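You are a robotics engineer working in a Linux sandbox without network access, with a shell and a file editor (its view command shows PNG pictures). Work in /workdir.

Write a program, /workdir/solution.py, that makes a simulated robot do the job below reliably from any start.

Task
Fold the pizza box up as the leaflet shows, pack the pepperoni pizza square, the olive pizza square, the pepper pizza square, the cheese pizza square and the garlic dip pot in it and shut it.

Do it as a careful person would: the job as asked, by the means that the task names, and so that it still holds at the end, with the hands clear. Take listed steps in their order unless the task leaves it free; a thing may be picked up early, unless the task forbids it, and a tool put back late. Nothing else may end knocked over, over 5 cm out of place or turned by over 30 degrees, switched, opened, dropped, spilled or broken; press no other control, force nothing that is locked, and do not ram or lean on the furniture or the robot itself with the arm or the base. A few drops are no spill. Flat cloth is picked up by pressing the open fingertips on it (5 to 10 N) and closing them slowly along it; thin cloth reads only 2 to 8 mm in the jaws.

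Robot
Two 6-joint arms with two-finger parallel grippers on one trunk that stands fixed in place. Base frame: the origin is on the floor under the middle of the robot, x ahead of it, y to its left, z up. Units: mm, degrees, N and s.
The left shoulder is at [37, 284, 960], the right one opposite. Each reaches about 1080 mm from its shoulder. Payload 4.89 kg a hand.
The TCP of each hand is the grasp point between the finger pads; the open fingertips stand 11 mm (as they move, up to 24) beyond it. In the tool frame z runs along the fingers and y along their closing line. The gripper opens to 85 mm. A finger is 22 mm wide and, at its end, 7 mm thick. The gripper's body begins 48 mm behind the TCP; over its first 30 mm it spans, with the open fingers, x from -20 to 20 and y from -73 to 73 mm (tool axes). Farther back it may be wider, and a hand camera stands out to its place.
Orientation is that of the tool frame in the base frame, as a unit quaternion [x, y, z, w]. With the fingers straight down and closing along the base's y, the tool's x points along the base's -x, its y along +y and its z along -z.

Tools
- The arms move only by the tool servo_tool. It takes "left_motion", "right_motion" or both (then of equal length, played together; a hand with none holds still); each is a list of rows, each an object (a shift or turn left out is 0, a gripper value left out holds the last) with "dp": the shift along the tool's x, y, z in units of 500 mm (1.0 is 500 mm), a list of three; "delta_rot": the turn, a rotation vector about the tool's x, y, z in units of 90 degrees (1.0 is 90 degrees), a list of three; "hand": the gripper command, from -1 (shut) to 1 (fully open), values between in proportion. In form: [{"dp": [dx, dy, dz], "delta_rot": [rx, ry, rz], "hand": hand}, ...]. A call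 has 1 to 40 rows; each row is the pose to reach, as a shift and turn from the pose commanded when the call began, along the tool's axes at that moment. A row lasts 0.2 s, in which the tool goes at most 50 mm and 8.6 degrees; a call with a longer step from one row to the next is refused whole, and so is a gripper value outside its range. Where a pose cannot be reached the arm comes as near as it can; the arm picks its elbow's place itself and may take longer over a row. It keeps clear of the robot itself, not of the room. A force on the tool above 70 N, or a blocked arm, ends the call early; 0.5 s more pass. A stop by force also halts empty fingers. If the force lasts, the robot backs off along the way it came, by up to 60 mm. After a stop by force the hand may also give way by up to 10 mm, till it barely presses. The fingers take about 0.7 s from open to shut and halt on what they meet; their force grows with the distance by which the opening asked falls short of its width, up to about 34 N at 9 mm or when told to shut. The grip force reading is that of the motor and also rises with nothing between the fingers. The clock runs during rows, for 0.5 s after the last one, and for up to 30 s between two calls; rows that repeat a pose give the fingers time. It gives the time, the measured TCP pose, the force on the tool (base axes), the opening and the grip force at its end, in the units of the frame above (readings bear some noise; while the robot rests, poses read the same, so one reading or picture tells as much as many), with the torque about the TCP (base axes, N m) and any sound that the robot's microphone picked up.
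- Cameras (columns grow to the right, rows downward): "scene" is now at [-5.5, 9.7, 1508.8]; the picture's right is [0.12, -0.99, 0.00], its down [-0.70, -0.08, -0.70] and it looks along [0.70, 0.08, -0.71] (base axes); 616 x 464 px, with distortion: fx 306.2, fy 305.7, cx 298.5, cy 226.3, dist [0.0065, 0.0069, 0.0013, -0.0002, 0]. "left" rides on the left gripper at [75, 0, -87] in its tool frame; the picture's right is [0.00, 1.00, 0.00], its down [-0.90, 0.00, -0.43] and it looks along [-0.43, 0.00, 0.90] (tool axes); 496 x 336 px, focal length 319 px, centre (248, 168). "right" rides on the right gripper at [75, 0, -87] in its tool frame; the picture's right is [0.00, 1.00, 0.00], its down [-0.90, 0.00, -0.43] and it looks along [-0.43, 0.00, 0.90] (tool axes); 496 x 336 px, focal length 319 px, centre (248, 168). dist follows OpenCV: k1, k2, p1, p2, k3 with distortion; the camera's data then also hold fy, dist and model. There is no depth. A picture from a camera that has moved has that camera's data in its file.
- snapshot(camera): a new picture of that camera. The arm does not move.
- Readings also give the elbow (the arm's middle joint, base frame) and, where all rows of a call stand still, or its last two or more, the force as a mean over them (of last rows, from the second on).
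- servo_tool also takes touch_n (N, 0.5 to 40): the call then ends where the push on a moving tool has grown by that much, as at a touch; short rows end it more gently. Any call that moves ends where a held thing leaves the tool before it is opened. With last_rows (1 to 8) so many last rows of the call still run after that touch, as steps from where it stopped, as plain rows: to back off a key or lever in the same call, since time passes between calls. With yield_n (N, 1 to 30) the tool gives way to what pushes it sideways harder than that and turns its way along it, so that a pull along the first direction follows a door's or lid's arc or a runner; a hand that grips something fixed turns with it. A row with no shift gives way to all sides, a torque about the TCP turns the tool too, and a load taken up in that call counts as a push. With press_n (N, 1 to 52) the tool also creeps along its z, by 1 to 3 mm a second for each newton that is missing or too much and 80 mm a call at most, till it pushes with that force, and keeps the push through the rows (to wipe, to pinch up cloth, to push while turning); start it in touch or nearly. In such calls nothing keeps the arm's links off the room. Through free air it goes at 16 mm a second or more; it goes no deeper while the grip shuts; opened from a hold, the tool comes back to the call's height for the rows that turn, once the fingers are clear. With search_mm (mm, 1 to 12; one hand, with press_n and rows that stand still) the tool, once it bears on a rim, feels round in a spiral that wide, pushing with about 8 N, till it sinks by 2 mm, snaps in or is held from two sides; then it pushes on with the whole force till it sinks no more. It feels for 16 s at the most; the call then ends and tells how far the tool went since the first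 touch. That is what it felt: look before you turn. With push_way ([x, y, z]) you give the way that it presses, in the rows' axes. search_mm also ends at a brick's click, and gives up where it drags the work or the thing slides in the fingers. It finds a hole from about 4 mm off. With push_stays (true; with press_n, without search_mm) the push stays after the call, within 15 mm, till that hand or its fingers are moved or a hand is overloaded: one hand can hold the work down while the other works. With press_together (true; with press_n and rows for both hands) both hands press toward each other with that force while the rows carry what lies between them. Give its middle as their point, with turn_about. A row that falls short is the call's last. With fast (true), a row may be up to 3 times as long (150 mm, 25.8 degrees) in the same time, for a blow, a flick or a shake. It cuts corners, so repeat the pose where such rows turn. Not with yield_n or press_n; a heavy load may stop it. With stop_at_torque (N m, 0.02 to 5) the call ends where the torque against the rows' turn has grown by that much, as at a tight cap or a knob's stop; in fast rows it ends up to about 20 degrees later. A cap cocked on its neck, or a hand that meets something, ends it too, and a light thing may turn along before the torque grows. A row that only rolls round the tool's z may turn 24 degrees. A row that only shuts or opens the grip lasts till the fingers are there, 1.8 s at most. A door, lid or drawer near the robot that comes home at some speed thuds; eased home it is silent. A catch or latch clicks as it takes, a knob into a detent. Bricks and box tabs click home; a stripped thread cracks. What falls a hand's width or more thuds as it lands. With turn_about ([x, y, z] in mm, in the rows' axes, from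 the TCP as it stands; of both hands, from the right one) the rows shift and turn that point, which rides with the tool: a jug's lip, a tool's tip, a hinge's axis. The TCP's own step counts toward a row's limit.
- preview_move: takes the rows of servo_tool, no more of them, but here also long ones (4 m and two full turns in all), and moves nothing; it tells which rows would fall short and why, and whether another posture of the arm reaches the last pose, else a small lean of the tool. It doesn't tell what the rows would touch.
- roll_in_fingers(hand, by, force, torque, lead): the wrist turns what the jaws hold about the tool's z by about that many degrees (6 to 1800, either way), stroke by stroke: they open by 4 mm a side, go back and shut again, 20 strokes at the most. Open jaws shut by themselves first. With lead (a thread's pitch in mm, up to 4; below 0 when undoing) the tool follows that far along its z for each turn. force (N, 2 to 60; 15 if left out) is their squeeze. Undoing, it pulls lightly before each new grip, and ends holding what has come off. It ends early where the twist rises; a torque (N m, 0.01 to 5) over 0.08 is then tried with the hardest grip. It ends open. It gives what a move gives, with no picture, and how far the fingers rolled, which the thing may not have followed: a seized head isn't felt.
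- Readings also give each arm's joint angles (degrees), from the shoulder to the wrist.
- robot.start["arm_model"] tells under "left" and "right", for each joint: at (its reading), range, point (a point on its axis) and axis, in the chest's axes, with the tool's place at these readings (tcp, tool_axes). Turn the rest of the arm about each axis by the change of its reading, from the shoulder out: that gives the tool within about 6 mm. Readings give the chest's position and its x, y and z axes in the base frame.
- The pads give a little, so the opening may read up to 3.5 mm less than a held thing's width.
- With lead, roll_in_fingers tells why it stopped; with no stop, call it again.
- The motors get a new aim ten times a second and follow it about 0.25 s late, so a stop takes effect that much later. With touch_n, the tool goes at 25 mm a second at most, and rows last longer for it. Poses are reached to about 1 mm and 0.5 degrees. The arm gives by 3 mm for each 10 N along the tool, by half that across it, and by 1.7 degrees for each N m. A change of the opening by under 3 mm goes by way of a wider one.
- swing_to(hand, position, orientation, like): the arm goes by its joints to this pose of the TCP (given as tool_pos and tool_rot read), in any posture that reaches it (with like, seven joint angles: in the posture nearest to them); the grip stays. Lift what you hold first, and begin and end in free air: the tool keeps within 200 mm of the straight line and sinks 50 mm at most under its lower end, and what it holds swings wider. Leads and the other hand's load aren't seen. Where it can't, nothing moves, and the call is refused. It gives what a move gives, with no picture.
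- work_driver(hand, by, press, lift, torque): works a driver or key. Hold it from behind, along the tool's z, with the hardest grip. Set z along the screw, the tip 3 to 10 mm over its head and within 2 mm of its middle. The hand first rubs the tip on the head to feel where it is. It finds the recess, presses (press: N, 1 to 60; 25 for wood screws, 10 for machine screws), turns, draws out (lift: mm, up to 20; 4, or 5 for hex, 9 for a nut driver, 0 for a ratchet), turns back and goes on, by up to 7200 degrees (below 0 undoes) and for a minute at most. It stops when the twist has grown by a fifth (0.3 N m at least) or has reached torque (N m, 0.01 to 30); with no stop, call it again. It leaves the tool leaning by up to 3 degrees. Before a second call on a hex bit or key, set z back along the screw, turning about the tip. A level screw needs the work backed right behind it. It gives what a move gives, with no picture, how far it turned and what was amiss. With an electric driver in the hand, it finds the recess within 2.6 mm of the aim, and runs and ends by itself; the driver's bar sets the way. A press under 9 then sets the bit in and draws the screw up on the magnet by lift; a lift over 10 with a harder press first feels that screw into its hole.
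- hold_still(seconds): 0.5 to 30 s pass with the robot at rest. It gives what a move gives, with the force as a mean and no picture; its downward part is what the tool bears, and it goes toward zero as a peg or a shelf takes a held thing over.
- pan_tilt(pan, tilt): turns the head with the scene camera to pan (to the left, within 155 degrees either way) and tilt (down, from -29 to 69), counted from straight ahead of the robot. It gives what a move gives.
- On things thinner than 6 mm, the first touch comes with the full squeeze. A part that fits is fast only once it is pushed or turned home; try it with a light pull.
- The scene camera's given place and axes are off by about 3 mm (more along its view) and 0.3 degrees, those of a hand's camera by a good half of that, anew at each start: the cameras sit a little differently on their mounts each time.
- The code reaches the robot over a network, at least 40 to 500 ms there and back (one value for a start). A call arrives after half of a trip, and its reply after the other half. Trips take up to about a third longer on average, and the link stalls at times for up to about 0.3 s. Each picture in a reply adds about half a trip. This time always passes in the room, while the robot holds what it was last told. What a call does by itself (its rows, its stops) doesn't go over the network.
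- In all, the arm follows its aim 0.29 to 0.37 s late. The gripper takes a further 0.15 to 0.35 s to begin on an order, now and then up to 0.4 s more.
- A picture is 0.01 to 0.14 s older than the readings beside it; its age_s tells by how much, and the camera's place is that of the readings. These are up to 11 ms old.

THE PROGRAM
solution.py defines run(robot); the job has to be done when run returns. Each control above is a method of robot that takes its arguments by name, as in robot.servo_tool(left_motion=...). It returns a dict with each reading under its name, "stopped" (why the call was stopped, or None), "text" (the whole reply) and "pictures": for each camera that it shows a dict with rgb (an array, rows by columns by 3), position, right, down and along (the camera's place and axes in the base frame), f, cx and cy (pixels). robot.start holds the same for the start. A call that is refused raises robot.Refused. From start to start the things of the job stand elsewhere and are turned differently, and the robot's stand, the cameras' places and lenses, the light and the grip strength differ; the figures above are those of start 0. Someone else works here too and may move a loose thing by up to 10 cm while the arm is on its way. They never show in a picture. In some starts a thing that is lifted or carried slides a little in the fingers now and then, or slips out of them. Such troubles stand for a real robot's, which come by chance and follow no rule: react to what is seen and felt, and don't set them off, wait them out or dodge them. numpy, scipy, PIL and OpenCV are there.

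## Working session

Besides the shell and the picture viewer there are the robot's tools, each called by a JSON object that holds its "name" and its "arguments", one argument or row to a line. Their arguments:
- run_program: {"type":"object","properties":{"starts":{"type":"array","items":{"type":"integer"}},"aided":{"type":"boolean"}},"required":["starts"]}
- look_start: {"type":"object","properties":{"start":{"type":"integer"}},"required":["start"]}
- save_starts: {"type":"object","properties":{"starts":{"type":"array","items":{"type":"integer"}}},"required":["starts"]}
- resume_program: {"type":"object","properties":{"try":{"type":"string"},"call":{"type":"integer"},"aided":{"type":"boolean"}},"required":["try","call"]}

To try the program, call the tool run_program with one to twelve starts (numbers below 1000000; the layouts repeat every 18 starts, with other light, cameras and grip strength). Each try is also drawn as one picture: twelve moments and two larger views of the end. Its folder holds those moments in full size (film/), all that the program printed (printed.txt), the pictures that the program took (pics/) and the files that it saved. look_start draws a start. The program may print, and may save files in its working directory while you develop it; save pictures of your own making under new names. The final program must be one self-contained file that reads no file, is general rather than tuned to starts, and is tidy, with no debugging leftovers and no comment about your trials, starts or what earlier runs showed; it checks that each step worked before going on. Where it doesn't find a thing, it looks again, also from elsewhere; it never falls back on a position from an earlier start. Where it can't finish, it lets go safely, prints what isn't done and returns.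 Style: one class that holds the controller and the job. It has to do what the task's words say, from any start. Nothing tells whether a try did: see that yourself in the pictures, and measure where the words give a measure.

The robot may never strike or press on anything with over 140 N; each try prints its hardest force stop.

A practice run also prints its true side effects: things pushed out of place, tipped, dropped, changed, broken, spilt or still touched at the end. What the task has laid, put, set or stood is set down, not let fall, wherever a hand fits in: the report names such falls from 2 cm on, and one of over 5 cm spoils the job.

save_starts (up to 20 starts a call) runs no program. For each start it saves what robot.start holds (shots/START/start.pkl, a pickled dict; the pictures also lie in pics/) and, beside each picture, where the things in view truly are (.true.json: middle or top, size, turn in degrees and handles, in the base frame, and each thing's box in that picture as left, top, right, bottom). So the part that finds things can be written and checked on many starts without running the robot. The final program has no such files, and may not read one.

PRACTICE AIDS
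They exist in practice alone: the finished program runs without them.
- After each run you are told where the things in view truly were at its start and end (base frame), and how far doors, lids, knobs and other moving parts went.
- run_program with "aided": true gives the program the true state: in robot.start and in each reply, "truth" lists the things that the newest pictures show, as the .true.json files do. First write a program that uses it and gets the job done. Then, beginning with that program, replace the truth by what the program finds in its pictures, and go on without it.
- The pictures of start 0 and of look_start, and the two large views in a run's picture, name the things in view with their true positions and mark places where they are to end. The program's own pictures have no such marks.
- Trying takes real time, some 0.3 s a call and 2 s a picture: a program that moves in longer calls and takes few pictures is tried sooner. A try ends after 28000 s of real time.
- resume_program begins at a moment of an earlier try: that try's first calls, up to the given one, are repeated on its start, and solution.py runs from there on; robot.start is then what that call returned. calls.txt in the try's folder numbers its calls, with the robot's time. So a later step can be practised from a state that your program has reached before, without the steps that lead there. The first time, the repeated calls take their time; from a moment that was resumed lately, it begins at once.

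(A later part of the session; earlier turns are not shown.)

```bash
cd /workdir && sed -n 420,850p final.py
```

```text
        across = np.arange(-reach - 8, reach + 9) * pixel / 2
        colours = self.colours(picture, points[:, None] + normals[:, None] * across[:, None])
        cardness = colours @ CARD_TONE - 0.04 * colours[..., 1]
        drop = -gaussian_filter1d(cardness, 3, axis=1, order=1)[:, 8:-8] * 7.5
        peak, each = drop.argmax(axis=1), np.arange(len(points))
        dimmest = np.minimum(colours[each, peak + 2, 1], colours[each, peak + 14, 1])
        good = ((drop[each, peak] > 0.035) & (drop[each, peak] < 0.22) & (peak > 0) & (peak < 2 * reach)
                & (dimmest > np.percentile(picture["log"][..., 1], 95) - 1.5))
        offsets = across[peak + 8] - thickness
        return points[good], normals[good], offsets[good], 1 / (0.5 + 0.5 * pitch[good])

    def find_feet(self, picture, leeway):
        """Like find_edges, for the lines inside the box where the dim walls meet the bright floor."""
        lines = [((su * 95, -86), (su * 95, 88), -su * U) for su in (-1, 1)] + [((-88, -93), (88, -93), V)]
        lines += [((su * 44, 94.5), (su * 88, 94.5), -V) for su in (-1, 1)]
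        points, inward = [], []
        for start, end, way in lines:
            count = int(np.linalg.norm(np.subtract(end, start)) / 3)
            points += list(np.linspace((*start, 3), (*end, 3), count))
            inward += [way] * count
        points, inward = np.array(points), np.array(inward)
        sight = self.in_box(picture["position"]) - points
        pitch = np.linalg.norm(sight, axis=1) / picture["f"]
        at_rim = points + sight * 48 / sight[:, 2:]
        seen = (np.sum((at_rim - points) * inward, axis=1) > 3.5 * pitch) & (abs(at_rim[:, :2]).max(axis=1) < 93)
        points, inward, sight = self.in_base(points), inward @ self.axes.T, unit(sight) @ self.axes.T
        for hand in set(HANDS) - {picture["camera"]}:
            place, tool = self.pose(hand)
            for back, radius in ((-10, 25), (30, 45), (70, 65), (130, 65), (190, 65), (250, 90)):
                seen &= np.linalg.norm(np.cross(place - back * tool[:, 2] - points, sight), axis=1) > radius
        if seen.sum() < 10:
            return points[:0], points[:0], pitch[:0], pitch[:0]
        points, inward, sight, pitch = points[seen], inward[seen], sight[seen], pitch[seen]

        pixel = np.median(pitch)
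        reach = int(2 * leeway / pixel) + 1
        across = np.arange(-reach - 8, reach + 9) * pixel / 2
        light = self.colours(picture, points[:, None] + inward[:, None] * across[:, None])[..., 1]
        rise = gaussian_filter1d(np.exp(light - light.max(axis=1, keepdims=True)), 1.5, axis=1, order=1)[:, 8:-8] * 6
        peak, each = rise.argmax(axis=1), np.arange(len(points))
        good = ((rise[each, peak] > 0.12) & (peak > 0) & (peak < 2 * reach)
                & (light.min(axis=1) > np.percentile(picture["log"][..., 1], 95) - 2.6))
        return points[good], inward[good], across[peak + 8][good], 1 / (0.5 + 0.5 * pitch[good])

    def fit_box(self, pictures, height=False, mounts=False):
        """Fit the box's place to its edges, if asked also the table's height and the cameras' mounts.

        Tells how firmly the edges fix the place.
        """
        find = self.find_feet if self.bent["back"] else self.find_edges
        mount_scatter = np.repeat([1.2, 0.002, 0.6, 0.001, 0.6, 0.001], 3)
        pull = np.r_[0.05, 0.05, 0.05, 0.05, mount_scatter ** -2]
        for leeway in (14, 8, 5):
            effects, offsets, weights = [], [], []
            for picture in pictures:
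                points, normals, offset, weight = find(picture, leeway)
                effect = np.zeros((len(points), 22))
                effect[:, :3] = normals * (1, 1, height)
                effect[:, 3] = np.cross(points - self.origin, normals)[:, 2] / 100
                first = 4 + 6 * CAMERAS.index(picture["camera"])
                effect[:, first:first + 3] = -normals @ picture["axes"] * mounts
                effect[:, first + 3:first + 6] = np.cross(normals, points - picture["position"]) @ picture["axes"] * mounts
                effects.append(effect), offsets.append(offset), weights.append(weight)
            effect, offsets, weights = map(np.concatenate, (effects, offsets, weights))
            so_far = np.concatenate([np.zeros(4), *self.mounts.values()]) * mounts
            change = np.zeros(22)
            for spread in (8, 4, 2, 1.2, 1.2):
                trusted = effect.T * weights ** 2 / (1 + (weights * (offsets - effect @ change) / spread) ** 2) ** 2
                change = np.linalg.solve(trusted @ effect + np.diag(pull), trusted @ offsets - pull * so_far)
            self.origin = self.origin + change[:3]
            self.axes = rot(UP, np.degrees(change[3] / 100)) @ self.axes
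            for camera, mount in zip(CAMERAS, change[4:].reshape(3, 6)):
                self.mounts[camera] = self.mounts[camera] + mount
                for picture in pictures:
                    self.remount(picture, mount * (picture["camera"] == camera))
        return np.linalg.eigvalsh(trusted[[0, 1, 3]] @ effect[:, [0, 1, 3]])[0]

    def view_pose(self, hand, point, tool, distance):
        """The pose from which the hand's camera looks at a point of the base frame."""
        sight = CAMERA_PLACE + distance * CAMERA_AXIS
        tool = self.reaching(hand, [point], tool, sight)
        return point - tool @ sight, tool, 85

    def view_box(self, hand, roll, farther=0):
        """Rows that bring a hand's camera over its own end of the blank, or over the folded box."""
        if self.bent["back"]:
            spot, distance, tool = ((0, 0, 0), 340, lean(-25, -90)) if hand == "left" else ((0, 15, 0), 320, lean(0, roll))
        elif hand == "left":
            spot, distance, tool = (0, 250, 0), 330, lean(0, roll)
        else:
            spot, distance, tool = (0, -140, 0), 310, lean(0, roll)
        return self.route(hand, [self.view_pose(hand, self.in_base(spot), self.axes @ tool, distance + farther)])

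    def locate(self, **rolls):
        """Measure the box's place with the head camera and those of the hands named, each at the given roll."""
        known = self.origin, self.axes
        for farther in (0, 0, 60, 120):
            looked_at = self.origin
            self.play({hand: self.view_box(hand, roll, farther) for hand, roll in rolls.items()})
            pictures = [self.picture(camera) for camera in ("scene", *rolls)]
            self.origin, self.axes = known
            self.search_box(pictures[0])
            if self.fit_box(pictures) > 1.5 and np.linalg.norm(self.origin - looked_at) < 40:
                return pictures
        self.origin, self.axes = known
        self.check(False, "the box is not seen well enough")

    # ------------------------------------------------------------------ the table and the tray

    def find_table_edge(self, scene):
        """The long step from light to dark between the blank and the robot."""
        best = 0
        for angle in heading(self.axes) + np.arange(-60, 50, 0.75):
            axes = rot(UP, angle)
            points = self.grid(self.origin - 170 * axes[:, 0], 220, 380, 4, axes)[:, ::3]
            light = self.colours(scene, points)[..., 1]
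            step = np.clip(light[6:] - light[:-6], -0.3, 1.5).mean(axis=1) ** 2 + np.clip(light[4:-2] - light[2:-4], 0, 1).mean(axis=1)
            if step.max() > best:
                best, row, found = step.max(), step.argmax(), (axes, points, light)
        self.table_axes, points, light = found
        clear = light[row + 6] - light[row] > 0.7
        self.check(clear.sum() > 15, "the table's edge is not found")
        profile = np.median(np.exp(light[row:row + 10, clear] - light[row + 9, clear]), axis=1)
        inward = 4 * np.interp(0.8, np.maximum.accumulate(profile), np.arange(10))
        self.table_edge = points[row].mean(axis=0) + inward * self.table_axes[:, 0]

    def find_tray(self, scene):
        """The dark rectangle on the table, beside the box."""
        points, _, light = self.table_map(scene)

        def stencil(angle):
            inner, rim, outer = (self.filled([rectangle(145 + grown, 95 + grown) @ rot(UP, angle)[:2, :2].T], 200, 5)
                                 for grown in (-16, 0, 14))
            return rim - inner, outer - rim

        score, angle = self.match(np.clip(-light / 0.9, 0, 1), stencil, np.arange(-90, 90, 3))
        depth, beside = ((points - self.table_edge) @ self.table_axes[:, axis] for axis in (0, 1))
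        score *= (depth > 60) & (depth < 520) & (beside < -150) & (beside > -650)
        best = np.unravel_index(score.argmax(), score.shape)
        self.check(score[best] > 0.35, "the tray is not found")
        self.tray = points[best], rot(UP, angle[best])

    def ridge_map(self, picture, middle, half, height):
        """A level patch that high over the table: points, tone, and the tone's ridges whatever their contrast."""
        points = self.grid(middle * (1, 1, 0) + (self.origin[2] + height) * UP, half, half, 1.5)
        colours = self.colours(picture, points)
        tone = colours @ CARD_TONE
        lit = colours[..., 1] > np.percentile(picture["log"][..., 1], 95) - 2.6
        slope = np.array(np.gradient(cv2.GaussianBlur(tone, (0, 0), 0.7)))
        way = slope / np.sqrt((slope ** 2).sum(axis=0) + 0.015 ** 2) * cv2.erode(lit.astype(np.uint8), np.ones((3, 3)))
        return points, tone, -np.gradient(way[0], axis=0) - np.gradient(way[1], axis=1)

    def find_squares(self, picture, middle, half):
        """Pizza squares by their rim of sauce."""
        @cache
        def rim(angle):
            cheese, whole = (self.filled([rectangle(26 - inset, 33 - inset) @ rot(UP, angle)[:2, :2].T], 45, 1.5)
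                             for inset in (4.5, 0))
            return whole - cheese, cheese

        points, _, ridges = self.ridge_map(picture, middle, half, 20.5)
        squares = []
        while True:
            score, angle = self.match(ridges, rim, np.arange(-90, 90, 3))
            best = np.unravel_index(score.argmax(), score.shape)
            if score[best] < 0.34:
                return squares
            squares.append(Food(self.topping(picture, points[best], angle[best]) + " pizza square", points[best], angle[best]))
            ridges[np.all(abs((points - points[best]) @ rot(UP, angle[best])) < (33, 40, 1), axis=-1)] = 0

    def topping(self, picture, middle, angle):
        """What lies on a square's cheese: red discs, green rings, dark rings or nothing."""
        colours = self.colours(picture, self.grid(middle, 19, 26, 1, rot(UP, angle)))
        tone = colours @ CARD_TONE
        dark, green = (cv2.morphologyEx(layer, cv2.MORPH_BLACKHAT, np.ones((7, 7))).mean() for layer in (colours[..., 0], tone))
        if np.mean(tone - np.percentile(tone, 25) > 0.3) > 0.15:
            return "pepperoni"
        return "cheese" if dark < 0.075 else "pepper" if green > 0.26 * dark else "olive"

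    def find_pot(self, picture, middle, half):
        """The dip pot by its round, green lid."""
        circle = np.stack([cos(np.arange(360)), sin(np.arange(360))], axis=1)
        lid, outer = (self.filled([radius * circle], 36, 1.5) for radius in (24.5, 31))
        points, tone, ridges = self.ridge_map(picture, middle, half, 23.5)
        green = np.clip((np.median(picture["log"] @ CARD_TONE) - tone) / 0.25, 0, 1)
        roundness, greenness = (self.match(evidence, lambda _: (lid, outer - lid), [0])[0] for evidence in (-ridges, green))
        score = roundness * np.maximum(greenness, 0)
        return [Food(POT, points.reshape(-1, 3)[score.argmax()], None)] if score.max() > 0.11 else []

    def find_food(self, picture, middle, half):
        """The food that is seen within that distance of a point. Nothing can lie where the box's walls stand."""
        found = self.find_squares(picture, middle, half) + self.find_pot(picture, middle, half)
        return [food for food in found if not 78 < abs(self.in_box(food.top)[:2]).max() < 128]

    def rest_pose(self, hand):
        """A pose beside the head camera's view of the table."""
        return ARM_BASE[hand] + (430, 0, 130), lean(), 85

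    def survey(self):
        """Find the blank, the table's edge and the tray with the head camera."""
        for pan in (None, 10, 35, -15):
            if pan is not None:
                self.play({hand: self.route(hand, [self.rest_pose(hand)]) for hand in HANDS})
                self.robot.pan_tilt(pan=pan, tilt=45)
            scene = self.picture("scene")
            if self.search_box(scene) and self.fit_box([scene], height=True) > 2:
                self.find_table_edge(scene)
                self.find_tray(scene)
                return scene
        self.check(False, "the blank is not found")

    def feel_height(self):
        """Measure the table's height by a touch on the middle of the blank."""
        tool = self.axes.T @ self.reaching("left", [self.in_base((0, 30, 60))], self.axes @ lean(0, 90), tip_length(0) * UP)
        self.travel("left", self.at((0, 30, 100), tool), self.at((0, 30, 36), tool))
        self.check(self.feel("left", self.at((0, 30, -25), tool), 4), "the blank is not felt")
        self.origin = self.origin + (self.tip("left")[2] - 2.4 - 9 * np.linalg.norm(tool[:2, 2])) * UP
        self.rise("left", 100)

    def look_round(self):
        """Find the things, and measure the cameras' mounts from views of the blank at two rolls of each hand."""
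        overview = self.survey()
        self.feel_height()
        scene_mount = self.mounts["scene"]
        pictures = self.locate(left=0, right=0)
        origin = self.origin
        pictures += self.locate(left=90, right=-90)
        self.check(np.linalg.norm(self.origin - origin) < 8, "the blank moved between two looks")
        self.fit_box(pictures, mounts=True)
        self.remount(overview, self.mounts["scene"] - scene_mount)
        self.find_table_edge(overview)
        self.find_tray(overview)

    # ------------------------------------------------------------------ placing and holding the box

    def place_by_edge(self, depth, gap):
        """The place that far in from the table's edge whose distance from the tray along the edge is the gap."""
        middle, axes = self.tray
        corners = middle + rectangle(145, 95) @ axes[:, :2].T
        rim = np.concatenate([np.linspace(a, b, 20) for a, b in zip(corners, np.roll(corners, 1, axis=0))])
        u, v, _ = ((rim - self.table_edge) @ self.table_axes).T
        clearance = np.clip(abs(u - depth) - 160, 0, 120) / 2
        return (self.table_edge + self.table_axes @ (depth, np.max(v - clearance) + gap, 0)) * (1, 1, 0) + self.origin * UP

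    def work_place(self):
        """Middle and axes for the box: along the table's edge, or turned to the robot once the lid is up."""
        if not self.bent["back"]:
            return self.place_by_edge(114, 246), self.table_axes
        axes = rot(UP, 8)
        extent = 100 * abs(self.table_axes[:, 0] @ axes).sum()
        return self.place_by_edge(extent + 8, extent + 58), axes

    def well_placed(self, slack=1.0):
        """Whether the box is at its work place. It has nothing to be moved by until a side stands."""
        origin, axes = self.work_place()
        u, v, _ = (self.origin - origin) @ axes / slack
        return not self.standing_sides() or (abs(u) < 8 and -10 < v < 20 and abs(heading(axes.T @ self.axes)) < 3 * slack)

    def standing_sides(self):
        return [su for su in (-1, 1) if self.bent["side", su]]

    def carry(self):
        """Slide the box to its work place by a side."""
        su = self.standing_sides()[0]
        slope = self.bent["side", su]

        def grip(height, opening):
            return self.at((su * (96.5 + height * cos(slope)), 0, height), lean(0, 90, su * (90 - slope)), opening)

        self.travel("left", grip(120, 44), grip(64, 44))
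        self.check(not self.feel("left", grip(27, 44), 3), "the fingers met the box")
        self.move("left", [grip(27, opening) for opening in (30, 15, 0, 0, 0, 0)])
        self.check(1.5 < self.opening("left") < 8, "the side is not in the fingers")
        self.origin, self.axes = self.work_place()
        self.move("left", [grip(28, 0)], step=14, turn=3)
        self.move("left", [grip(28, opening) for opening in (15, 30, 40, 40)])
        self.rise("left", 110)

    def arrange(self):
        """Move the box until it lies where both hands can work on it."""
        self.release()
        self.park("right")
        for _ in range(4):
            self.locate(left=90)
            if self.well_placed():
                return
            self.carry()
        self.check(False, "the box does not slide into place")

    def hold(self, hand, spot, tool, look=True, **rolls):
        """Have a hand press the box's floor down, and measure the box with the other, whose roll is given."""
        def holding():
            return self.force(hand)[2] > 15 and np.linalg.norm(self.tip(hand)[:2] - spot) < 16 and self.well_placed(2)

        if self.holder == hand and holding():
            return self.locate(**rolls) if look else None
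        for _ in range(3):
            self.release()
            if not self.well_placed(2):
                self.arrange()
            leaned = self.axes.T @ self.reaching(hand, [self.in_base((*spot, 110))], self.axes @ tool, tip_length(0) * UP)
            self.play({other: self.view_box(other, roll) for other, roll in rolls.items()})
            self.travel(hand, self.at((*spot, 110), leaned), self.at((*spot, 60), leaned))
            self.holder = hand
            if self.feel(hand, self.at((*spot, -8), leaned), 5) and self.tip(hand)[2] < 14:
                self.press(hand, 31, shift=1.5 * unit(self.in_box(ARM_BASE[hand]) * (1, 1, 0)))
            self.locate(**rolls)
            if holding():
                return
        self.check(False, "the box cannot be held down")

    def release(self):
        if self.holder:
            self.rise(self.holder, 120)
        self.holder = None

    # ------------------------------------------------------------------ lifting flat panels

    def pad_pose(self, edge, inward, camera, depth, height):
        """Jaws half open, with the outer finger's pad that far inward of an edge and the camera toward a side."""
        across = inward * cos(5) + UP * sin(5)
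        tool = frame(inward * sin(5) - UP * cos(5), across)
        if tool[:, 0] @ camera < 0:
            tool = tool @ rot(UP, 180)
        return self.at(edge + inward * depth + UP * height + across * 25, tool, 50)

    def engage(self, hand, edge, inward, camera, depth, newtons, approach=False):
        """Set the outer finger on the table and push its pad against the edge. Tells how far inward that is."""
        pose = partial(self.pad_pose, edge, inward, camera, depth - 8)
        if approach:
            self.travel(hand, pose(75), pose(28))
        else:
            self.move(hand, [pose(7)])
        self.check(self.feel(hand, pose(-8), 3), "no table beside the edge")
        height = self.tip(hand)[2]
        self.check(height < (5.3 if approach else 12), "something lies beside the edge")
        past_table = height < 1.8             # then it is the inner finger that has met the card
        self.press(hand, newtons, inward, 5 * inward + (2.8 - height if past_table else -0.7) * UP, rows=9)
        return (self.tip(hand) - edge) @ inward - self.opening(hand) / 2

    @staticmethod
    def preload(angle, push):
        """How far to aim beyond a panel's edge (inward, up) to push along the panel and to bend its crease."""
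        return (5 * min(1, angle / 18) * panel_way(angle + 90) - push * panel_way(angle)) / (3.2, 2.2)

    def scoop(self, hand, edge, inward, camera, length, angle):
        """Lift a panel by the friction of a pad on its edge and let it spring back. Tells where the edge was."""
        plane = np.stack([inward, UP], axis=1)
        rim = lambda a: length * panel_way(a) + 1.5 * panel_way(a - 90)
        depth = 0
        for attempt in range(6):
            depth = self.engage(hand, edge, inward, camera, depth, 16, approach=attempt == 0)
            self.check(abs(depth) < 14, "the edge is not where it was seen")
            start = rim(0) + self.preload(0, -self.force(hand) @ inward)
            self.move(hand, [self.shifted(hand, plane @ (rim(a) + self.preload(a, 18 + attempt) - start))
                             for a in np.r_[0, 0, np.linspace(0, angle, int(angle / 3.8) + 1)]])
            held = self.force(hand) @ plane @ panel_way(angle) > 3
            self.move(hand, [self.shifted(hand, plane @ step) for step in ((-10, 2), (length * (cos(angle) - 1) - 18, -4))])
            self.aim[hand] = self.pose(hand)
            if held:
                return depth
        self.check(False, "the edge slips off the finger")

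    # ------------------------------------------------------------------ the steps of the leaflet

    def fold_side(self):
        """Fold a side far past upright, so that it springs back to stand.

        The near side comes first, unless the holding hand would have to lean over it to reach the box.
        """
        if self.standing_sides():
            su = -self.standing_sides()[0]
            self.arrange()
        else:
            su = 1 if self.span("right", self.at((-18, -55, 110), lean(33, -90))) > REACH + 15 else -1
        spot = (-18, -55) if su < 0 else (0, -15) if self.standing_sides() else (-18, -15)
        self.hold("right", spot, self.within_reach("right", (*spot, 110), [lean(33, -90, -a) for a in range(0, 25, 3)]), left=90)
        edge, inward, hand, first, over = np.array([su * 144.5, spot[1] + 43, 0]), -su * U, "left", 38, 148
        plane = np.stack([inward, UP], axis=1)
        depth = self.scoop(hand, edge, inward, V, 48, first)
        depth = self.engage(hand, edge, inward, V, depth, 11)
        self.check(abs(depth) < 16, "the side's edge is not felt")
        rest = 0.6 * (first - 13)
        rim = lambda a: 48 * panel_way(a) + 1.5 * panel_way(a - 90)
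        tip = lambda a: rim(a) - (rim(rest)[1] + 0.9) * panel_way(max(a, 85))
        path = lambda a: tip(a) + self.preload(a, np.interp(a, (15, 40, 70), (9, 5, 0)))
        start = tip(rest) + self.preload(0, -self.force(hand) @ inward)
        self.move(hand, [self.shifted(hand, plane @ (path(a) - start))
                         for a in np.r_[np.linspace(rest, 50, 7), np.linspace(50, over, 11)[1:]]])
        goal = self.pad_pose(edge, inward, V, depth + tip(over)[0] - tip(rest)[0], 1.5 + tip(over)[1])[0]
        self.move(hand, [self.shifted(hand, 1.15 * (goal - self.pose(hand)[0]) @ self.axes)] * 15)
        resisted = np.linalg.norm(self.force(hand)) > 4
        way_back = [path(a) - path(over) for a in np.linspace(over, 0.55 * over, 5)[1:]]
        way_back += [way_back[-1] + step for step in ((-8, 10), (-12, 50))]
        self.move(hand, [self.shifted(hand, plane @ step) for step in way_back])
        self.aim[hand] = self.pose(hand)
        self.check(resisted, "the side slipped off the finger")
        self.bent.update({("side", su): 84, ("ear", su, 1): -10, ("ear", su, -1): -10})

    def fold_ear(self, su, sv):
        """Sweep an ear inward and pinch it flat against its side; it springs back square."""
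        if sv > 0:
            self.hold("right", (0, -15), lean(33, -90), look=su < 0, left=90)
            hand, tool = "left", lean(0, 90)
        else:
            self.hold("left", (0, 45), lean(-20, 90), look=su > 0, right=-90)
            hand, tool = "right", self.within_reach("right", (su * 141, -138, 70), [lean(a, -90) for a in range(0, 41, 4)])

        def finger(u, v, opening, z=12):
            return self.at((su * (u + opening / 2), sv * v, z), tool, opening)

        self.travel(hand, finger(138, 138, 6, 75))
        self.move(hand, [finger(142, 134, 8)])
        sweep = ((100, 137), (78, 130), (70, 112), (66, 92), (62, 78), (71, 74))
        self.move(hand, [finger(u, v, 42) for u, v in sweep] + [finger(85, 74, 14)] * 8, step=18)
        self.move(hand, [finger(69, 74, 46)] * 3 + [finger(62, 85, 46), finger(66, 122, 46, 16), finger(66, 122, 46, 64),
                                                    finger(70, 97, 46, 62)], step=25)
        standing = self.feel(hand, finger(70, 97, 46, 34), 2)
        self.rise(hand, 80)
        self.check(standing, "the ear is not felt across its corner")
        self.bent["ear", su, sv] = 90

    def roll_front(self):
        """Raise the front wall, turn its inner wall down over the ears and press the tabs into their slots."""
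        self.hold("left", (0, 45), lean(-20, 90), right=-90)
        hand = "right"
        if not self.bent["inner"]:
            self.scoop(hand, np.array([0, -201.0, 0]), V, U, 48, 68)
            self.bent.update(top=12, inner=12)
        crease = np.array([-100.5, 1.5])
```

```bash
cd /workdir && sed -n 850,1300p final.py
```

```text
        def face(wall, bend, distance):
            """A point (v, z) on the inner wall's outside, for the front wall's angle and the bend after it."""
            return (crease + 48 * panel_way(wall) + 6.8 * panel_way(wall + bend / 2)
                    + distance * panel_way(wall + bend) + 1.5 * panel_way(wall + bend - 90))

        def jaws(point, opening):
            """The inner finger's pad at a point (v, z)."""
            return self.at((0, point[0] - opening / 2, point[1]), lean(0, 180), opening)

        def behind(wall, bend):
            """Where the inner finger's pad is when the finger's back bears on the inner wall's end."""
            angle, step, back = wall + bend, np.array([12, 6]), np.array([6.5, 0])
            overlap = np.interp(angle, (25, 45, 70, 110, 180), (11, 19, 17, 11, 4))
            point = face(wall, bend, 44.7) - overlap * panel_way(max(angle, 90)) - step
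            if angle > 90:
                point += panel_way(angle - 90) * max(0, (step - back) @ panel_way(angle - 90))
            return np.array([point[0], max(point[1], 2.5)])

        bend_at = partial(np.interp, xp=(0, 5, 20, 45, 65, 92), fp=(40, 45, 52, 57, 66, 78))
        self.travel(hand, jaws(behind(0, 20) + (-8, 30), 0))
        self.move(hand, [jaws(behind(0, 20) + step, 0) for step in ((-6, 0), (-2, 0))]
                  + [jaws(behind(0, bend), 0) for bend in (26, 32, 37)]
                  + [jaws(behind(wall, bend_at(wall)), 0) for wall in (0, 2, 5, 9, 14, 20, 26, 32, 38, 45)])
        self.move(hand, [jaws(behind(wall, bend_at(wall)), opening)
                         for wall, opening in zip(np.linspace(50, 92, 8), np.linspace(0, 36, 8))]
                  + [jaws(behind(93, bend), 38) for bend in (82, 87, 87, 87, 87)])
        self.check(self.force(hand)[2] > 1.8, "the front wall slipped off the finger")
        self.bent.update(front=50, top=14, inner=56)
        for bends in (np.linspace(95, 135, 6), np.linspace(140, 168, 5)):
            points = [face(92, bend, np.interp(bend, (90, 170), (27, 29))) for bend in bends]
            self.move(hand, [jaws(point, point[0] - crease[0] + 1) for point in points])
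        middle = crease[0] + 3.4
        self.heard = ""
        self.move(hand, [self.at((0, middle, z), lean(0, 180), opening) for z, opening in ((22, 10), (24, 7), (25, 7), (25, 7))]
                  + [self.at((0, middle, 28), lean(0, 180, -54), 7)], turn=6)
        for newtons in (20, 35, 48):
            self.press(hand, newtons, rows=8)
            if self.heard.count("click") > 1:
                break
        self.move(hand, [self.shifted(hand, opening=opening) for opening in (24, 24, 55, 55, 55)])
        self.rise(hand, 110)
        self.check(self.heard.count("click") > 1, "the tabs did not click into their slots")
        self.bent.update(front=89, top=83, inner=96)

    def hold_for_lid(self):
        self.hold("right", (-15, 20), lean(30, 180, -22), left=0)

    def raise_back(self):
        """Hook the flap up, take it in the fingers and swing the lid until the back wall stands."""
        self.hold_for_lid()
        hand = "left"
        crease = np.array([self.scoop(hand, np.array([0, 381.5, 0]), -V, -U, 39, 55) - 100.5, 1.5])

        def on_flap(wall, lid, flap, distance):
            """A point (-v, z) of the flap."""
            return crease + 48 * panel_way(wall) + 193 * panel_way(wall + lid) + distance * panel_way(wall + lid + flap)

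        def hook(slope, flap, overlap):
            return self.pad_pose(np.zeros(3), -V, -U, *(on_flap(0.55 * slope, 0.45 * slope, flap, 39) - (1, overlap)))

        def grip(wall, lid, flap, opening, aside=0):
            depth, height = on_flap(wall, lid, flap, 19)
            return self.at((0, -depth - aside, height), lean(wall + lid + flap - 90), opening)

        lifting = ((0, 34, 14), (0, 42, 14), (1, 48, 14), (3, 50, 14), (6, 50, 14), (10, 50, 14), (15, 48, 15),
                   (21, 45, 16), (28, 42, 17), (35, 39, 18), (42, 36, 19), (49, 34, 20), (55, 33, 21))
        self.play({hand: self.rows(hand, [hook(0, 0, -4), hook(0, 25, 14)], step=10) + [hook(*stage) for stage in lifting]})
        self.move(hand, [grip(30, 25, 33, opening, opening / 2) for opening in (36, 22, 8, 0, 0, 0)])
        self.check(self.opening(hand) > 1.5, "the flap is not in the fingers")
        self.move(hand, [grip(wall, 25 - 10 * part, 33 - 33 * part, 0) for wall, part in np.linspace((30, 0), (90, 1), 13)[1:]])
        self.play({hand: [self.shifted(hand)] * 13}, press_n=7, push_way=[0, 0, -1])
        self.move(hand, [grip(wall, 10, max(0, 80 - wall), 0) for wall in np.linspace(91, 56, 8)[1:]]
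                  + [grip(56, 10, 24, opening) for opening in (30, 60, 80)])
        self.move(hand, [self.shifted(hand, (0, 20, 60))], step=15)
        self.bent.update(back=31, lid=16, flap=6)
        self.arrange()

    def on_lid(self, tip, tool, opening, sag=0):
        """The pose for a point and axes given in the frame of the lid, held up from where it sags to (sag 1)."""
        wall, slope = 35 - 4 * sag, rot(U, 55 - 8.5 * sag)
        return self.at((0, 101.5 + 48 * cos(wall), 1.5 + 48 * sin(wall)) + slope @ tip, slope @ tool, opening)

    def bend_by_grip(self, pose, angle, rest, opening):
        """Take a panel in the left fingers, turn it about its crease, let it come back and let go."""
        place, tool, _ = outside = pose(0, 80, 65, 1)
        self.travel("left", (place + self.axes @ (-45, 0, 65), tool, 80), outside)
        self.move("left", [pose(0, 80, 45, 1)])
        self.check(not self.feel("left", pose(0, 80, 0, 1), 4), "the fingers met the lid")
        self.move("left", [pose(0, closing, 0, closing / 80) for closing in (70, 50, 25, 0, 0, 0, 0)])
        self.check(self.opening("left") > 1.5, "the card is not in the fingers")
        self.move("left", [pose(a, 0, 0) for a in np.linspace(0, angle, int(angle / 7.5) + 1)[1:]] + [pose(angle, 0, 0)] * 5)
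        self.move("left", [pose(a, 0, 0) for a in np.linspace(angle, rest, 9)[1:]]
                  + [pose(rest, opening, back) for back in (0, 0, 0, 30, 60, 85)])

    def fold_wing(self, su):
        """Turn a wing of the lid in, then pinch it flat against the lid; it springs back just past square."""
        self.hold_for_lid()
        tool = frame(np.array([-su * sin(18), -cos(18), 0]), -UP)

        def gripping(angle, opening, back, sag=0):
            turn = rot(V, -su * angle)
            return self.on_lid(su * 92 * U + turn @ ((su * 21, 153, 0) - back * tool[:, 2]), turn @ tool, opening, sag)

        def straddling(angle, opening, back=0, sag=0):
            rolled = tool @ rot(UP, -su * angle)
            pad = np.array([su * 68, 152, -1.5 - 11 * sin(angle) - 34 * sag])
            return self.on_lid(pad - rolled[:, 1] * opening / 2 - back * tool[:, 2], rolled, opening, sag)

        if not self.bent["wing", su]:
            self.bend_by_grip(gripping, 130, 70, 30)
            self.bent["wing", su] = 70
        place, tool_outside, _ = outside = straddling(0, 80, 105, 1)
        self.travel("left", (place + self.axes @ (-30, 0, 50), tool_outside, 80), outside)
        self.move("left", [straddling(0, 80, 0, 1)])
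        closing = ((44, 80), (44, 66), (44, 54), (40, 44), (34, 35), (27, 26), (18, 17), (8, 10))
        for _ in range(3):
            self.move("left", [straddling(0, 80)] + [straddling(*stage) for stage in closing] + [straddling(0, 6)] * 12)
            pinched = self.opening("left") < 12
            self.move("left", [straddling(0, opening) for opening in (20, 40, 60, 80, 80)])
            if pinched:
                break
        self.move("left", [straddling(0, 80, 0, 0.7), straddling(0, 80, 110, 0.7)], step=25)
        self.rise("left", 300)
        self.check(pinched, "the wing is not pinched flat")
        self.bent["wing", su] = 98

    def fold_flap(self):
        self.hold_for_lid()

        def gripping(angle, opening, back, sag=0):
            turn = rot(U, angle)
            return self.on_lid(193 * V + turn @ V * (17 + back), turn @ frame(-V, -UP), opening, sag)

        self.bend_by_grip(gripping, 115, 60, 50)
        self.bent["flap"] = 62
        self.release()

    # ------------------------------------------------------------------ packing

    def look_for_food(self, point, half, distance):
        """Look at a spot with the right hand's camera, over the fingers, and tell the food around it."""
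        self.travel("right", self.view_pose("right", point + 0.1 * distance * self.axes[:, 1], self.axes @ lean(0, -90), distance))
        return self.find_food(self.picture("right"), point, half)

    def in_the_box(self, food):
        return abs(self.in_box(food.top)[:2]).max() < 100

    def contents(self):
        """Measure the box and tell the food in it."""
        picture = self.locate(right=-90)[1]
        return list(filter(self.in_the_box, self.find_food(picture, self.origin, 130)))

    def in_slot(self, food, name):
        """Whether the food lies in the slot of that name, clear of the other slots and of the lid's wings and flap."""
        off = abs(self.in_box(food.top)[:2] - SLOTS[name])
        if POT in (food.name, name):
            return food.name == name and off.max() < 30
        return off.max() < 6 and abs(sin(food.heading - heading(self.axes))) < sin(9)

    def seek(self, name):
        """Find a thing outside the box: on the tray, else around it. Failing that, another of its shape will do."""
        middle, (across, along, _) = self.tray[0], self.axes.T
        spots = (middle, (middle + self.origin) / 2, middle + 150 * across, middle - 150 * across, middle - 150 * along,
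                 self.origin + 200 * across, self.origin - 160 * across)
        others = []
        for spot in spots:
            seen = [food for food in self.look_for_food(spot, 230, 360) if not self.in_the_box(food)]
            others += [food for food in seen if POT not in (food.name, name)]
            for food in seen:
                if food.name == name:
                    return food
        self.check(others, f"the {name} is not found")
        return others[0]

    def grasp(self, food, slot):
        """Tool axes for taking the food and for setting it down, leaned alike about the line of the jaws."""
        away = food.top - ARM_BASE["right"]
        first, last = (np.degrees(np.arctan2(-away[0], away[1])), -90) if food.name == POT else (food.heading, 0)
        first = (first + 135) % 180 - 135
        for tilt in range(0, 41, 4):
            put = self.axes @ rot(UP, last) @ lean(tilt, -90, -min(6, tilt / 2) * (slot[0] > 0))
            for take in (rot(UP, first + turn) @ lean(tilt, -90) for turn in (0, 180)):
                ends = [(point + 55 * UP, tool) for point, tool in ((food.top, take), (self.in_base((*slot, 20)), put))]
                if (all(self.span("right", (point - 20 * tool[:, 2], tool)) < REACH for point, tool in ends)
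                        and abs(heading(self.wrist("right", *ends[0])[1].T @ take)) < 160):
                    return self.axes.T @ take, self.axes.T @ put, 11 + 9 * sin(tilt)
        self.check(False, f"the {food.name} is out of reach")

    def pick(self, food, slot):
        """Look at the food from close by and take it. Gives the tool axes and fingertip height for its slot."""
        hand, width = "right", 50 if food.name == POT else 52

        def around(lift, opening):
            return self.at((*self.in_box(food.top)[:2], height + lift), take, width)[:2] + (opening,)

        for _ in range(3):
            take, put, height = self.grasp(food, slot)
            self.travel(hand, around(80, 85))
            near = [seen for seen in self.find_food(self.picture(hand), food.top, 60 if self.in_the_box(food) else 150)
                    if (seen.name == POT) == (food.name == POT) and self.in_the_box(seen) == self.in_the_box(food)]
            self.check(near, f"the {food.name} is gone")
            expected, food = food, min(near, key=lambda seen: np.linalg.norm(seen.top - food.top) - 60 * (seen.name == food.name))
            if np.linalg.norm(food.top - expected.top) < 12:
                break
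        take, put, height = self.grasp(food, slot)
        wide = width + (8 if self.in_the_box(food) else 15)
        self.move(hand, [around(55, wide)] + [around(55 if self.in_the_box(food) else 25, wide)] * 2)
        self.check(not self.feel(hand, around(0, wide), 3), "the fingers met something beside the food")
        self.move(hand, [around(0, width - 5)] * 5)
        self.check(abs(self.opening(hand) - width) < 3.5, f"the {food.name} is not in the fingers")
        self.taken_from = self.pose(hand)
        return put, height

    def check_grip(self):
        """Make sure that the food is still in the fingers."""
        if self.opening("right") < 47.5:
            self.taken_from = None
        self.check(self.taken_from, "the food slipped out of the fingers")

    def set_down(self, place, tool):
        """Lower the food toward a pose of the hand until it bears, and let go of it."""
        hand = "right"
        self.travel(hand, (place + 62 * UP, tool, None), (place + 52 * UP, tool, None))
        self.check_grip()
        bears = self.feel(hand, (place - 8 * UP, tool, None), 2.5)
        self.check_grip()
        self.check(bears and self.pose(hand)[0][2] < place[2] + 12, "the food does not go down into its place")
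        self.move(hand, [self.shifted(hand, opening=self.opening(hand) + 8)] * 3)
        self.taken_from = None
        self.move(hand, [self.shifted(hand, lift * UP) for lift in (12, 40, 75)], step=20)
        self.aim[hand] = self.pose(hand)

    def place(self, slot, tool, height):
        """Carry what the right hand holds low over the table and the front wall, and set it down in a slot."""
        hand, start = "right", self.tip("right")[:2]

        def over(spot, lift):
            return self.at((*spot, height - 1 + lift), tool, 51)[:2] + (None,)

        self.move(hand, [self.shifted(hand, lift * UP) for lift in (12, 36)], step=15)
        self.check_grip()
        if abs(start).max() > 190:
            self.travel(hand, over(start * 150 / abs(start).max(), 36))
            self.check_grip()
        if abs(start).max() > 100:
            self.move(hand, [self.shifted(hand, 26 * UP)])
        origin = self.origin
        self.search_box(self.picture("scene"))
        self.check(np.all(self.origin == origin), "the box has been moved")
        self.set_down(*over(slot, 0)[:2])

    def pack(self, name):
        """Fill the slots up to that of the thing named, and put right what lies askew in the box."""
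        due = list(SLOTS)[:list(SLOTS).index(name) + 1]
        self.park("left")
        for _ in range(5):
            inside = self.contents()
            if not self.well_placed(2.5):
                self.arrange()
                self.park("left")
                continue
            free = [slot for slot in due if not any(self.in_slot(food, slot) for food in inside)]
            if not free:
                return
            strays = [(np.linalg.norm(self.in_box(food.top)[:2] - SLOTS[slot]), slot, food) for food in inside for slot in free
                      if (food.name == POT) == (slot == POT) and not any(self.in_slot(food, other) for other in due)]
            _, slot, food = min(strays, key=lambda stray: stray[0]) if strays else (0, free[0], self.seek(free[0]))
            self.place(SLOTS[slot], *self.pick(food, SLOTS[slot]))
        self.check(False, f"the {name} does not stay in its place")

    # ------------------------------------------------------------------ shutting

    def horn(self, v, z):
        """The right fingers, shut and leaned toward the lid, with the leading corner of their tips at a point."""
        return self.at((0, v - 11 * cos(25), z - 11 * sin(25)), lean(25, -90))

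    def behind_lid(self, wall, lid, tilt, opening, distance, gap=0):
        """The left hand's upper finger on the lid's outside, that far from the lid's crease."""
        slope = wall + lid
        across = panel_way(180 - tilt)
        clear = 1.5 + gap + max(0, 6.5 * across @ panel_way(slope + 90))
        point = (-101.5, 1.5) + 48 * panel_way(wall) + distance * panel_way(slope) + clear * panel_way(slope - 90)
        depth, height = point - across * opening / 2
        return self.at((0, -depth, height), lean(-tilt), opening)

    def swing_lid(self):
        """Push the lid over until its wings are inside the sides. The right fingers keep the box from sliding."""
        self.travel("right", self.horn(-150, 100), self.horn(-130, 39))
        self.travel("left", self.at((0, 330, 290), lean(-30)), self.at((0, 350, 150), lean(-60)))
        self.move("left", [self.behind_lid(33, 18, 60, 0, 50, 35)])
        self.move("right", [self.horn(-104, 39)], step=10)
        stages = np.array([(33, 18, 60, 0, 50, 12), (40, 24, 58, 0, 50, 0), (58, 30, 50, 0, 50, 0), (76, 35, 40, 10, 50, 0),
                           (89, 40, 30, 40, 52, 0), (91, 50, 24, 58, 58, 0), (91, 62, 20, 68, 64, 0), (91, 73, 18, 72, 67, 0)])
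        self.bent.update(back=46, lid=38)
        self.move("left", [self.behind_lid(*stage) for stage in refined(stages, 3)])
        self.check(np.linalg.norm(self.force("left")) < 10, "the lid catches on the sides")

    def tuck_flap(self):
        """Push the flap upright with the right fingers and keep it so while the left hand lowers the lid."""
        self.move("right", [self.horn(-128, 42), self.horn(-130, 93), self.horn(-108, 93)], step=20)
        self.move("right", [self.horn(-94, 85), self.horn(-81, 82)], step=4)
        stages = refined(np.array([(0, -81, 82), (5.5, -83, 67), (9.5, -87, 64), (13, -95, 64), (16, -106, 66)]), 4)
        blocked = self.play({"left": [self.shifted("left", -drop * UP) for drop, _, _ in stages],
                             "right": [self.horn(v, z) for _, v, z in stages]}, touch_n=14)
        self.check(not blocked, "the flap does not go in behind the front wall")

    def shut(self):
        """Swing the lid over, tuck its flap in behind the front wall and press it home."""
        self.arrange()
        self.swing_lid()
        self.tuck_flap()
        self.move("right", [self.horn(-112, 70), self.horn(-112, 100), self.horn(-60, 100)], step=20)
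        self.feel("right", self.horn(-60, 48), 12)
        self.check(self.tip("right")[2] < 58, "the lid does not go down")
        self.move("left", [self.shifted("left", lift * UP, 82) for lift in (0, 0, 0, 10, 30, 60, 100)])
        self.rise("right", 110)
        self.robot.hold_still(seconds=3)
        self.feel("right", self.horn(-60, 48), 2)
        shut = self.tip("right")[2] < 60
        self.rise("right", 110)
        self.check(shut, "the lid does not stay shut")

    # ------------------------------------------------------------------ the whole job

    def steps(self):
        """What is to be done, in its order."""
        where = {-1: "near", 1: "far"}
        steps = [("find the blank and the tray", self.look_round)]
        steps += [(f"fold the {which} side up", self.fold_side) for which in ("first", "second")]
        steps += [(f"fold the {where[su]} {end} ear in", partial(self.fold_ear, su, sv))
                  for su, sv, end in ((-1, 1, "back"), (1, 1, "back"), (1, -1, "front"), (-1, -1, "front"))]
        steps += [("lock the front wall", self.roll_front), ("fold the back wall up", self.raise_back)]
        steps += [(f"fold the lid's {where[su]} wing in", partial(self.fold_wing, su)) for su in (1, -1)]
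        steps += [("fold the lid's flap in", self.fold_flap)]
        steps += [(f"pack the {name}", partial(self.pack, name)) for name in SLOTS]
        return steps + [("shut the box", self.shut)]

    def put_back(self):
        """Return the food in the right hand to where it was taken from."""
        if self.taken_from:
            self.rise("right", 76)
            self.set_down(*self.taken_from)

    def back_off(self, hand):
        """Open the fingers a little and draw them back along themselves."""
        if self.tip(hand)[2] < 280:
            opening, back = min(85, self.opening(hand) + 10), -self.aim[hand][1][:, 2] @ self.axes
            self.move(hand, [self.shifted(hand, distance * back, opening) for distance in (2, 2, 2, 15, 40, 75, 110)])
            self.rise(hand, 130 if hand == "right" else 280)

    def park(self, hand):
        self.travel(hand, self.rest_pose(hand))

    def let_go(self):
        """Set down what is carried, open the fingers and take both hands away from the work."""
        hands = HANDS if self.holder == "right" else HANDS[::-1]
        for stage in [self.put_back] + [partial(move, hand) for hand in hands for move in (self.back_off, self.park)]:
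            self.aim = {hand: self.pose(hand) for hand in HANDS}
            try:
                stage()
            except (RuntimeError, self.robot.Refused) as trouble:
                print(f"While letting go: {trouble}.")
        self.holder = self.taken_from = None

    def attempt(self, name, step):
        """Try a step up to three times, letting go and looking again after each failure. Tells whether it worked."""
        for again in range(3):
            try:
                if again and self.box_seen:
                    self.locate(left=90)
                step()
                return True
            except (RuntimeError, self.robot.Refused) as trouble:
                print(f"Could not {name}: {trouble}.")
                self.let_go()
        return False

    def run(self):
        steps = self.steps()
        while steps and self.attempt(*steps[0]):
            steps.pop(0)
        if steps:
            print("Not done:", "; ".join(name for name, _ in steps))
        else:
            self.park("right")
            self.park("left")
            print("The box is folded, packed and shut.")


def run(robot):
    PizzaBoxJob(robot).run()
```

```bash
cd /workdir && cat devtail.py mk.py off.py e4.py e5.py r3.py pic.py show.py; ls
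```

```text
# ======================= development tail (not part of the final program)
import pickle, time, traceback
np.set_printoptions(precision=1,suppress=True,linewidth=220)
class Rob:
    def __init__(s,r): s.r=r; s.start=r.start; s.Refused=r.Refused; s.n=0; s.T={}; s.fresh={}; s.note(r.start)
    def note(s,o):
        t=o.get('truth')
        if t:
            if isinstance(t,dict): t=t['things']
            d={x['name']:x for x in t}; s.T.update(d); s.fresh.update(d)
    def __getattr__(s,k):
        f=getattr(s.r,k)
        def g(**kw):
            o=f(**kw); s.n+=1
            if k=='snapshot': s.note(o)
            else: s.fresh={}
            return o
        return g
KEEP=('aim','heard','holder','origin','axes','box_seen','bent','table_edge','table_axes','tray','mounts','taken_from')
class Dev(PizzaBoxJob):
    npic=0
    def state(s): return {k:getattr(s,k) for k in KEEP}
    def send(s,motions,options):
        import sys as _s
        f=_s._getframe(1); names=[]
        while f:
            n=f.f_code.co_name
            if n not in('play','move','send','feel','travel','<dictcomp>','<lambda>'): names.append(f'{n}:{f.f_lineno}')
            if len(names)>=1: break
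            f=f.f_back
        super().send(motions,options)
        st=s.now['stopped'] or ''
        for h,x in motions.items():
            o='left' if h=='right' else 'right'
            print(f"#{s.robot.n} {s.now['time']:.0f}s {names[0]} {h[0]} tip{s.tip(h)} e{s.axes.T@(s.pose(h)[0]-x[-1][0])} F{s.force(h)} w{s.opening(h):.0f} g{s.now[h+'_gripper_force']:.0f} j{s.now[h+'_joint angles'][-1]:.0f}"+(f" oF{s.force(o)}" if len(motions)==1 and s.holder else ''),'TOUCH' if 'as was asked' in st else st[:110],*[l[:200] for l in s.now['text'].split('\n') if any(k in l.lower() for k in('heard','short','out of reach'))])
        if s.aided and names[0].split(':')[0] in s.WATCH or (s.aided and s.step_no in s.WATCH):
            for c in s.WATCHCAM: s.picture(c)
            print('      ->',s.truth())
    WATCH=(); WATCHCAM=('scene','right'); step_no=-1; TRIES=3
    def picture(s,camera):
        p=super().picture(camera)
        pickle.dump(dict(pic={k:v for k,v in p.items() if k!='log'},state=s.state(),truth=dict(s.robot.fresh)),open(f'p{s.robot.n:03d}_{camera}.pkl','wb'))
        return p
    def truth(s):
        b=s.robot.fresh.get('pizza box')
        e='' if not b else f"err{np.r_[s.axes.T@(s.origin-[*b['centre'][:2],740]),heading(s.axes)-b['yaw']]}"
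        return e+' '+' '.join(''.join(w[0] for w in n[10:].split()).upper()+'=%.0f'%x['now'] for n,x in sorted(s.robot.fresh.items()) if 'now' in x and abs(x['now'])>2)
    def fit_box(s,pictures,**kw):
        q=super().fit_box(pictures,**kw)
        print(f"   FIT {''.join(p['camera'][0] for p in pictures)} {kw or ''} q={q:.1f} {s.origin} {heading(s.axes):.1f}",s.truth())
        return q
    def find_food(s,p,*a):
        F=super().find_food(p,*a); T=s.robot.fresh
        print('   FOOD',*[f"{f.name[:7]}{s.in_box(f.top)[:2]}"+('' if f.heading is None else '%.0f'%((f.heading-heading(s.axes)+90)%180-90))+(f" e{s.axes[:2,:2].T@(f.top[:2]-T[f.name]['centre'][:2])};" if f.name in T else ';') for f in F])
        return F
    def attempt(s,name,step):
        k=[n for n,_ in s.steps()].index(name)
        print('STEP',k,name,'call',s.robot.n); pickle.dump(s.state(),open(f's{k}.pkl','wb'))
        s.step_no=k
        if s.TRIES==1:
            try: step(); ok=True
            except (RuntimeError,s.robot.Refused) as t: print('Could not',name,t); _print('Could not',name,str(t)[:100]); s.picture('left'); s.picture('right'); ok=False
        else: ok=super().attempt(name,step)
        if s.aided: s.picture('scene'); print('   AFTER',k,s.truth())
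        return ok
    def check(s,c,t):
        if not c: print('   FAILED',t,'call',s.robot.n); _print(f"{s.now['time']:.0f}s #{s.robot.n} {t}"[:120])
        PizzaBoxJob.check(c,t)
    aided=property(lambda s:bool(s.robot.T))
_log=open('log.txt','w')
_print=print
def print(*a,**k): _print(*a,file=_log,flush=True)
import sys
src=open('final.py').read()
if 'def run(robot)' in src: src=src[:src.index('def run(robot)')]
open('solution.py','w').write(src+open('devtail.py').read()+open(sys.argv[1]).read())
import pickle,json,glob,sys,time,numpy as np,cv2,collections,os
from final import *
np.set_printoptions(precision=1,suppress=True,linewidth=200)
class R:
    def __init__(s,i=0): s.start=pickle.load(open(f'shots/{i}/start.pkl','rb'))
    def snapshot(s,camera): return s.start
def loadp(f,raw=False):
    d=pickle.load(open(f,'rb')); p=d['pic']
    p['log']=np.log(cv2.GaussianBlur(p['rgb'].astype(np.float32),(0,0),.7)+4)
    if raw:
        m=d['state']['mounts'][p['camera']]
        p['axes']=p['axes']@Rotation.from_rotvec(m[3:]).as_matrix().T; p['position']=p['position']-p['axes']@m[:3]
    return p,d['state'],d['truth']
def job(state=None):
    j=PizzaBoxJob(R())
    for k,v in (state or {}).items(): setattr(j,k,v)
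    return j
def run(robot):
    j=Dev(Rob(robot))
    try: j.run()
    except Exception: print(traceback.format_exc()); _print(traceback.format_exc()[-300:])

def run(robot):
    j=Dev(Rob(robot)); j.TRIES=2; j.WATCH=('shut','swing_lid','tuck_flap'); j.WATCHCAM=('scene',)
    try: j.run()
    except Exception: print(traceback.format_exc()); _print(traceback.format_exc()[-300:])

def run(robot):
    j=Dev(Rob(robot))
    for c in ('scene','left','right'): j.picture(c); print(j.truth())
    _print(j.now['text'][:1500])
# pic.py files... -> v/a.png (2 columns), optional gamma
import sys,pickle,numpy as np,cv2
from PIL import Image
ims=[]
for f in sys.argv[1:]:
    p=pickle.load(open(f,'rb'))['pic']; im=(255*(p['rgb']/255.)**.7).astype(np.uint8)
    ims.append(cv2.resize(im,(694,470),interpolation=cv2.INTER_CUBIC))
ims+=[ims[0]*0]*(len(ims)%2)
Image.fromarray(np.vstack([np.hstack(ims[i:i+2]) for i in range(0,len(ims),2)])).save('v/a.png')
# show.py out files... : pictures with model (estimate=red) and found edge points
from off import *
from PIL import Image
def draw(f,scale=1.5,crop=None,truth=False):
    p,st,T=loadp(f); j=job(st)
    if truth and 'pizza box' in T:
        b=T['pizza box']; j.origin=np.array([*b['centre'][:2],j.origin[2]]); j.axes=rot(UP,b['yaw'])
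    im=cv2.resize(p['rgb'],None,fx=scale,fy=scale,interpolation=cv2.INTER_CUBIC)
    P=lambda x:((j.pixels(p,x)+.5)*scale)
    pts,n,o,w=j.find_edges(p,8)
    for a,b,c in zip(pts,n,o): cv2.circle(im,tuple(P(a+b*c).astype(int)),1,(0,255,0) if abs(c)<2.5 else (255,0,0),-1)
    if p['camera']=='scene':
        c=P(j.in_base((0,60,40))).astype(int); im=im[max(0,c[1]-int(84*scale)):,max(0,c[0]-int(124*scale)):][:int(168*scale),:int(248*scale)]; im=cv2.resize(im,None,fx=2,fy=2)
    out=np.zeros((int(336*scale),int(496*scale),3),np.uint8); im=im[:out.shape[0],:out.shape[1]]; out[:im.shape[0],:im.shape[1]]=im
    return out
if __name__=='__main__':
    ims=[draw(f,1.4,truth=True) for f in sys.argv[1:]]
    ims+=[ims[0]*0]*(len(ims)%2)
    Image.fromarray(np.vstack([np.hstack(ims[i:i+2]) for i in range(0,len(ims),2)])).save('v/a.png')
__pycache__
d2.py
dev.py
devtail.py
dr.py
dry.py
e1.py
e2.py
e3.py
e4.py
e5.py
f1.py
f2.py
f3.py
fd.py
fe.pkl
fe.py
fe2.pkl
fe2.py
final.py
final_v1.py
final_v2.py
fs.py
g1.py
g2.py
geo.py
job.py
job_aided_ok.py
lay.py
layouts.pkl
mk.py
off.py
pic.py
pics
r1.py
r2.py
r3.py
runs
sheet.py
shots
show.py
solution.py
start0
t1.py
t2.py
t3.py
tr.py
tv.py
v
```

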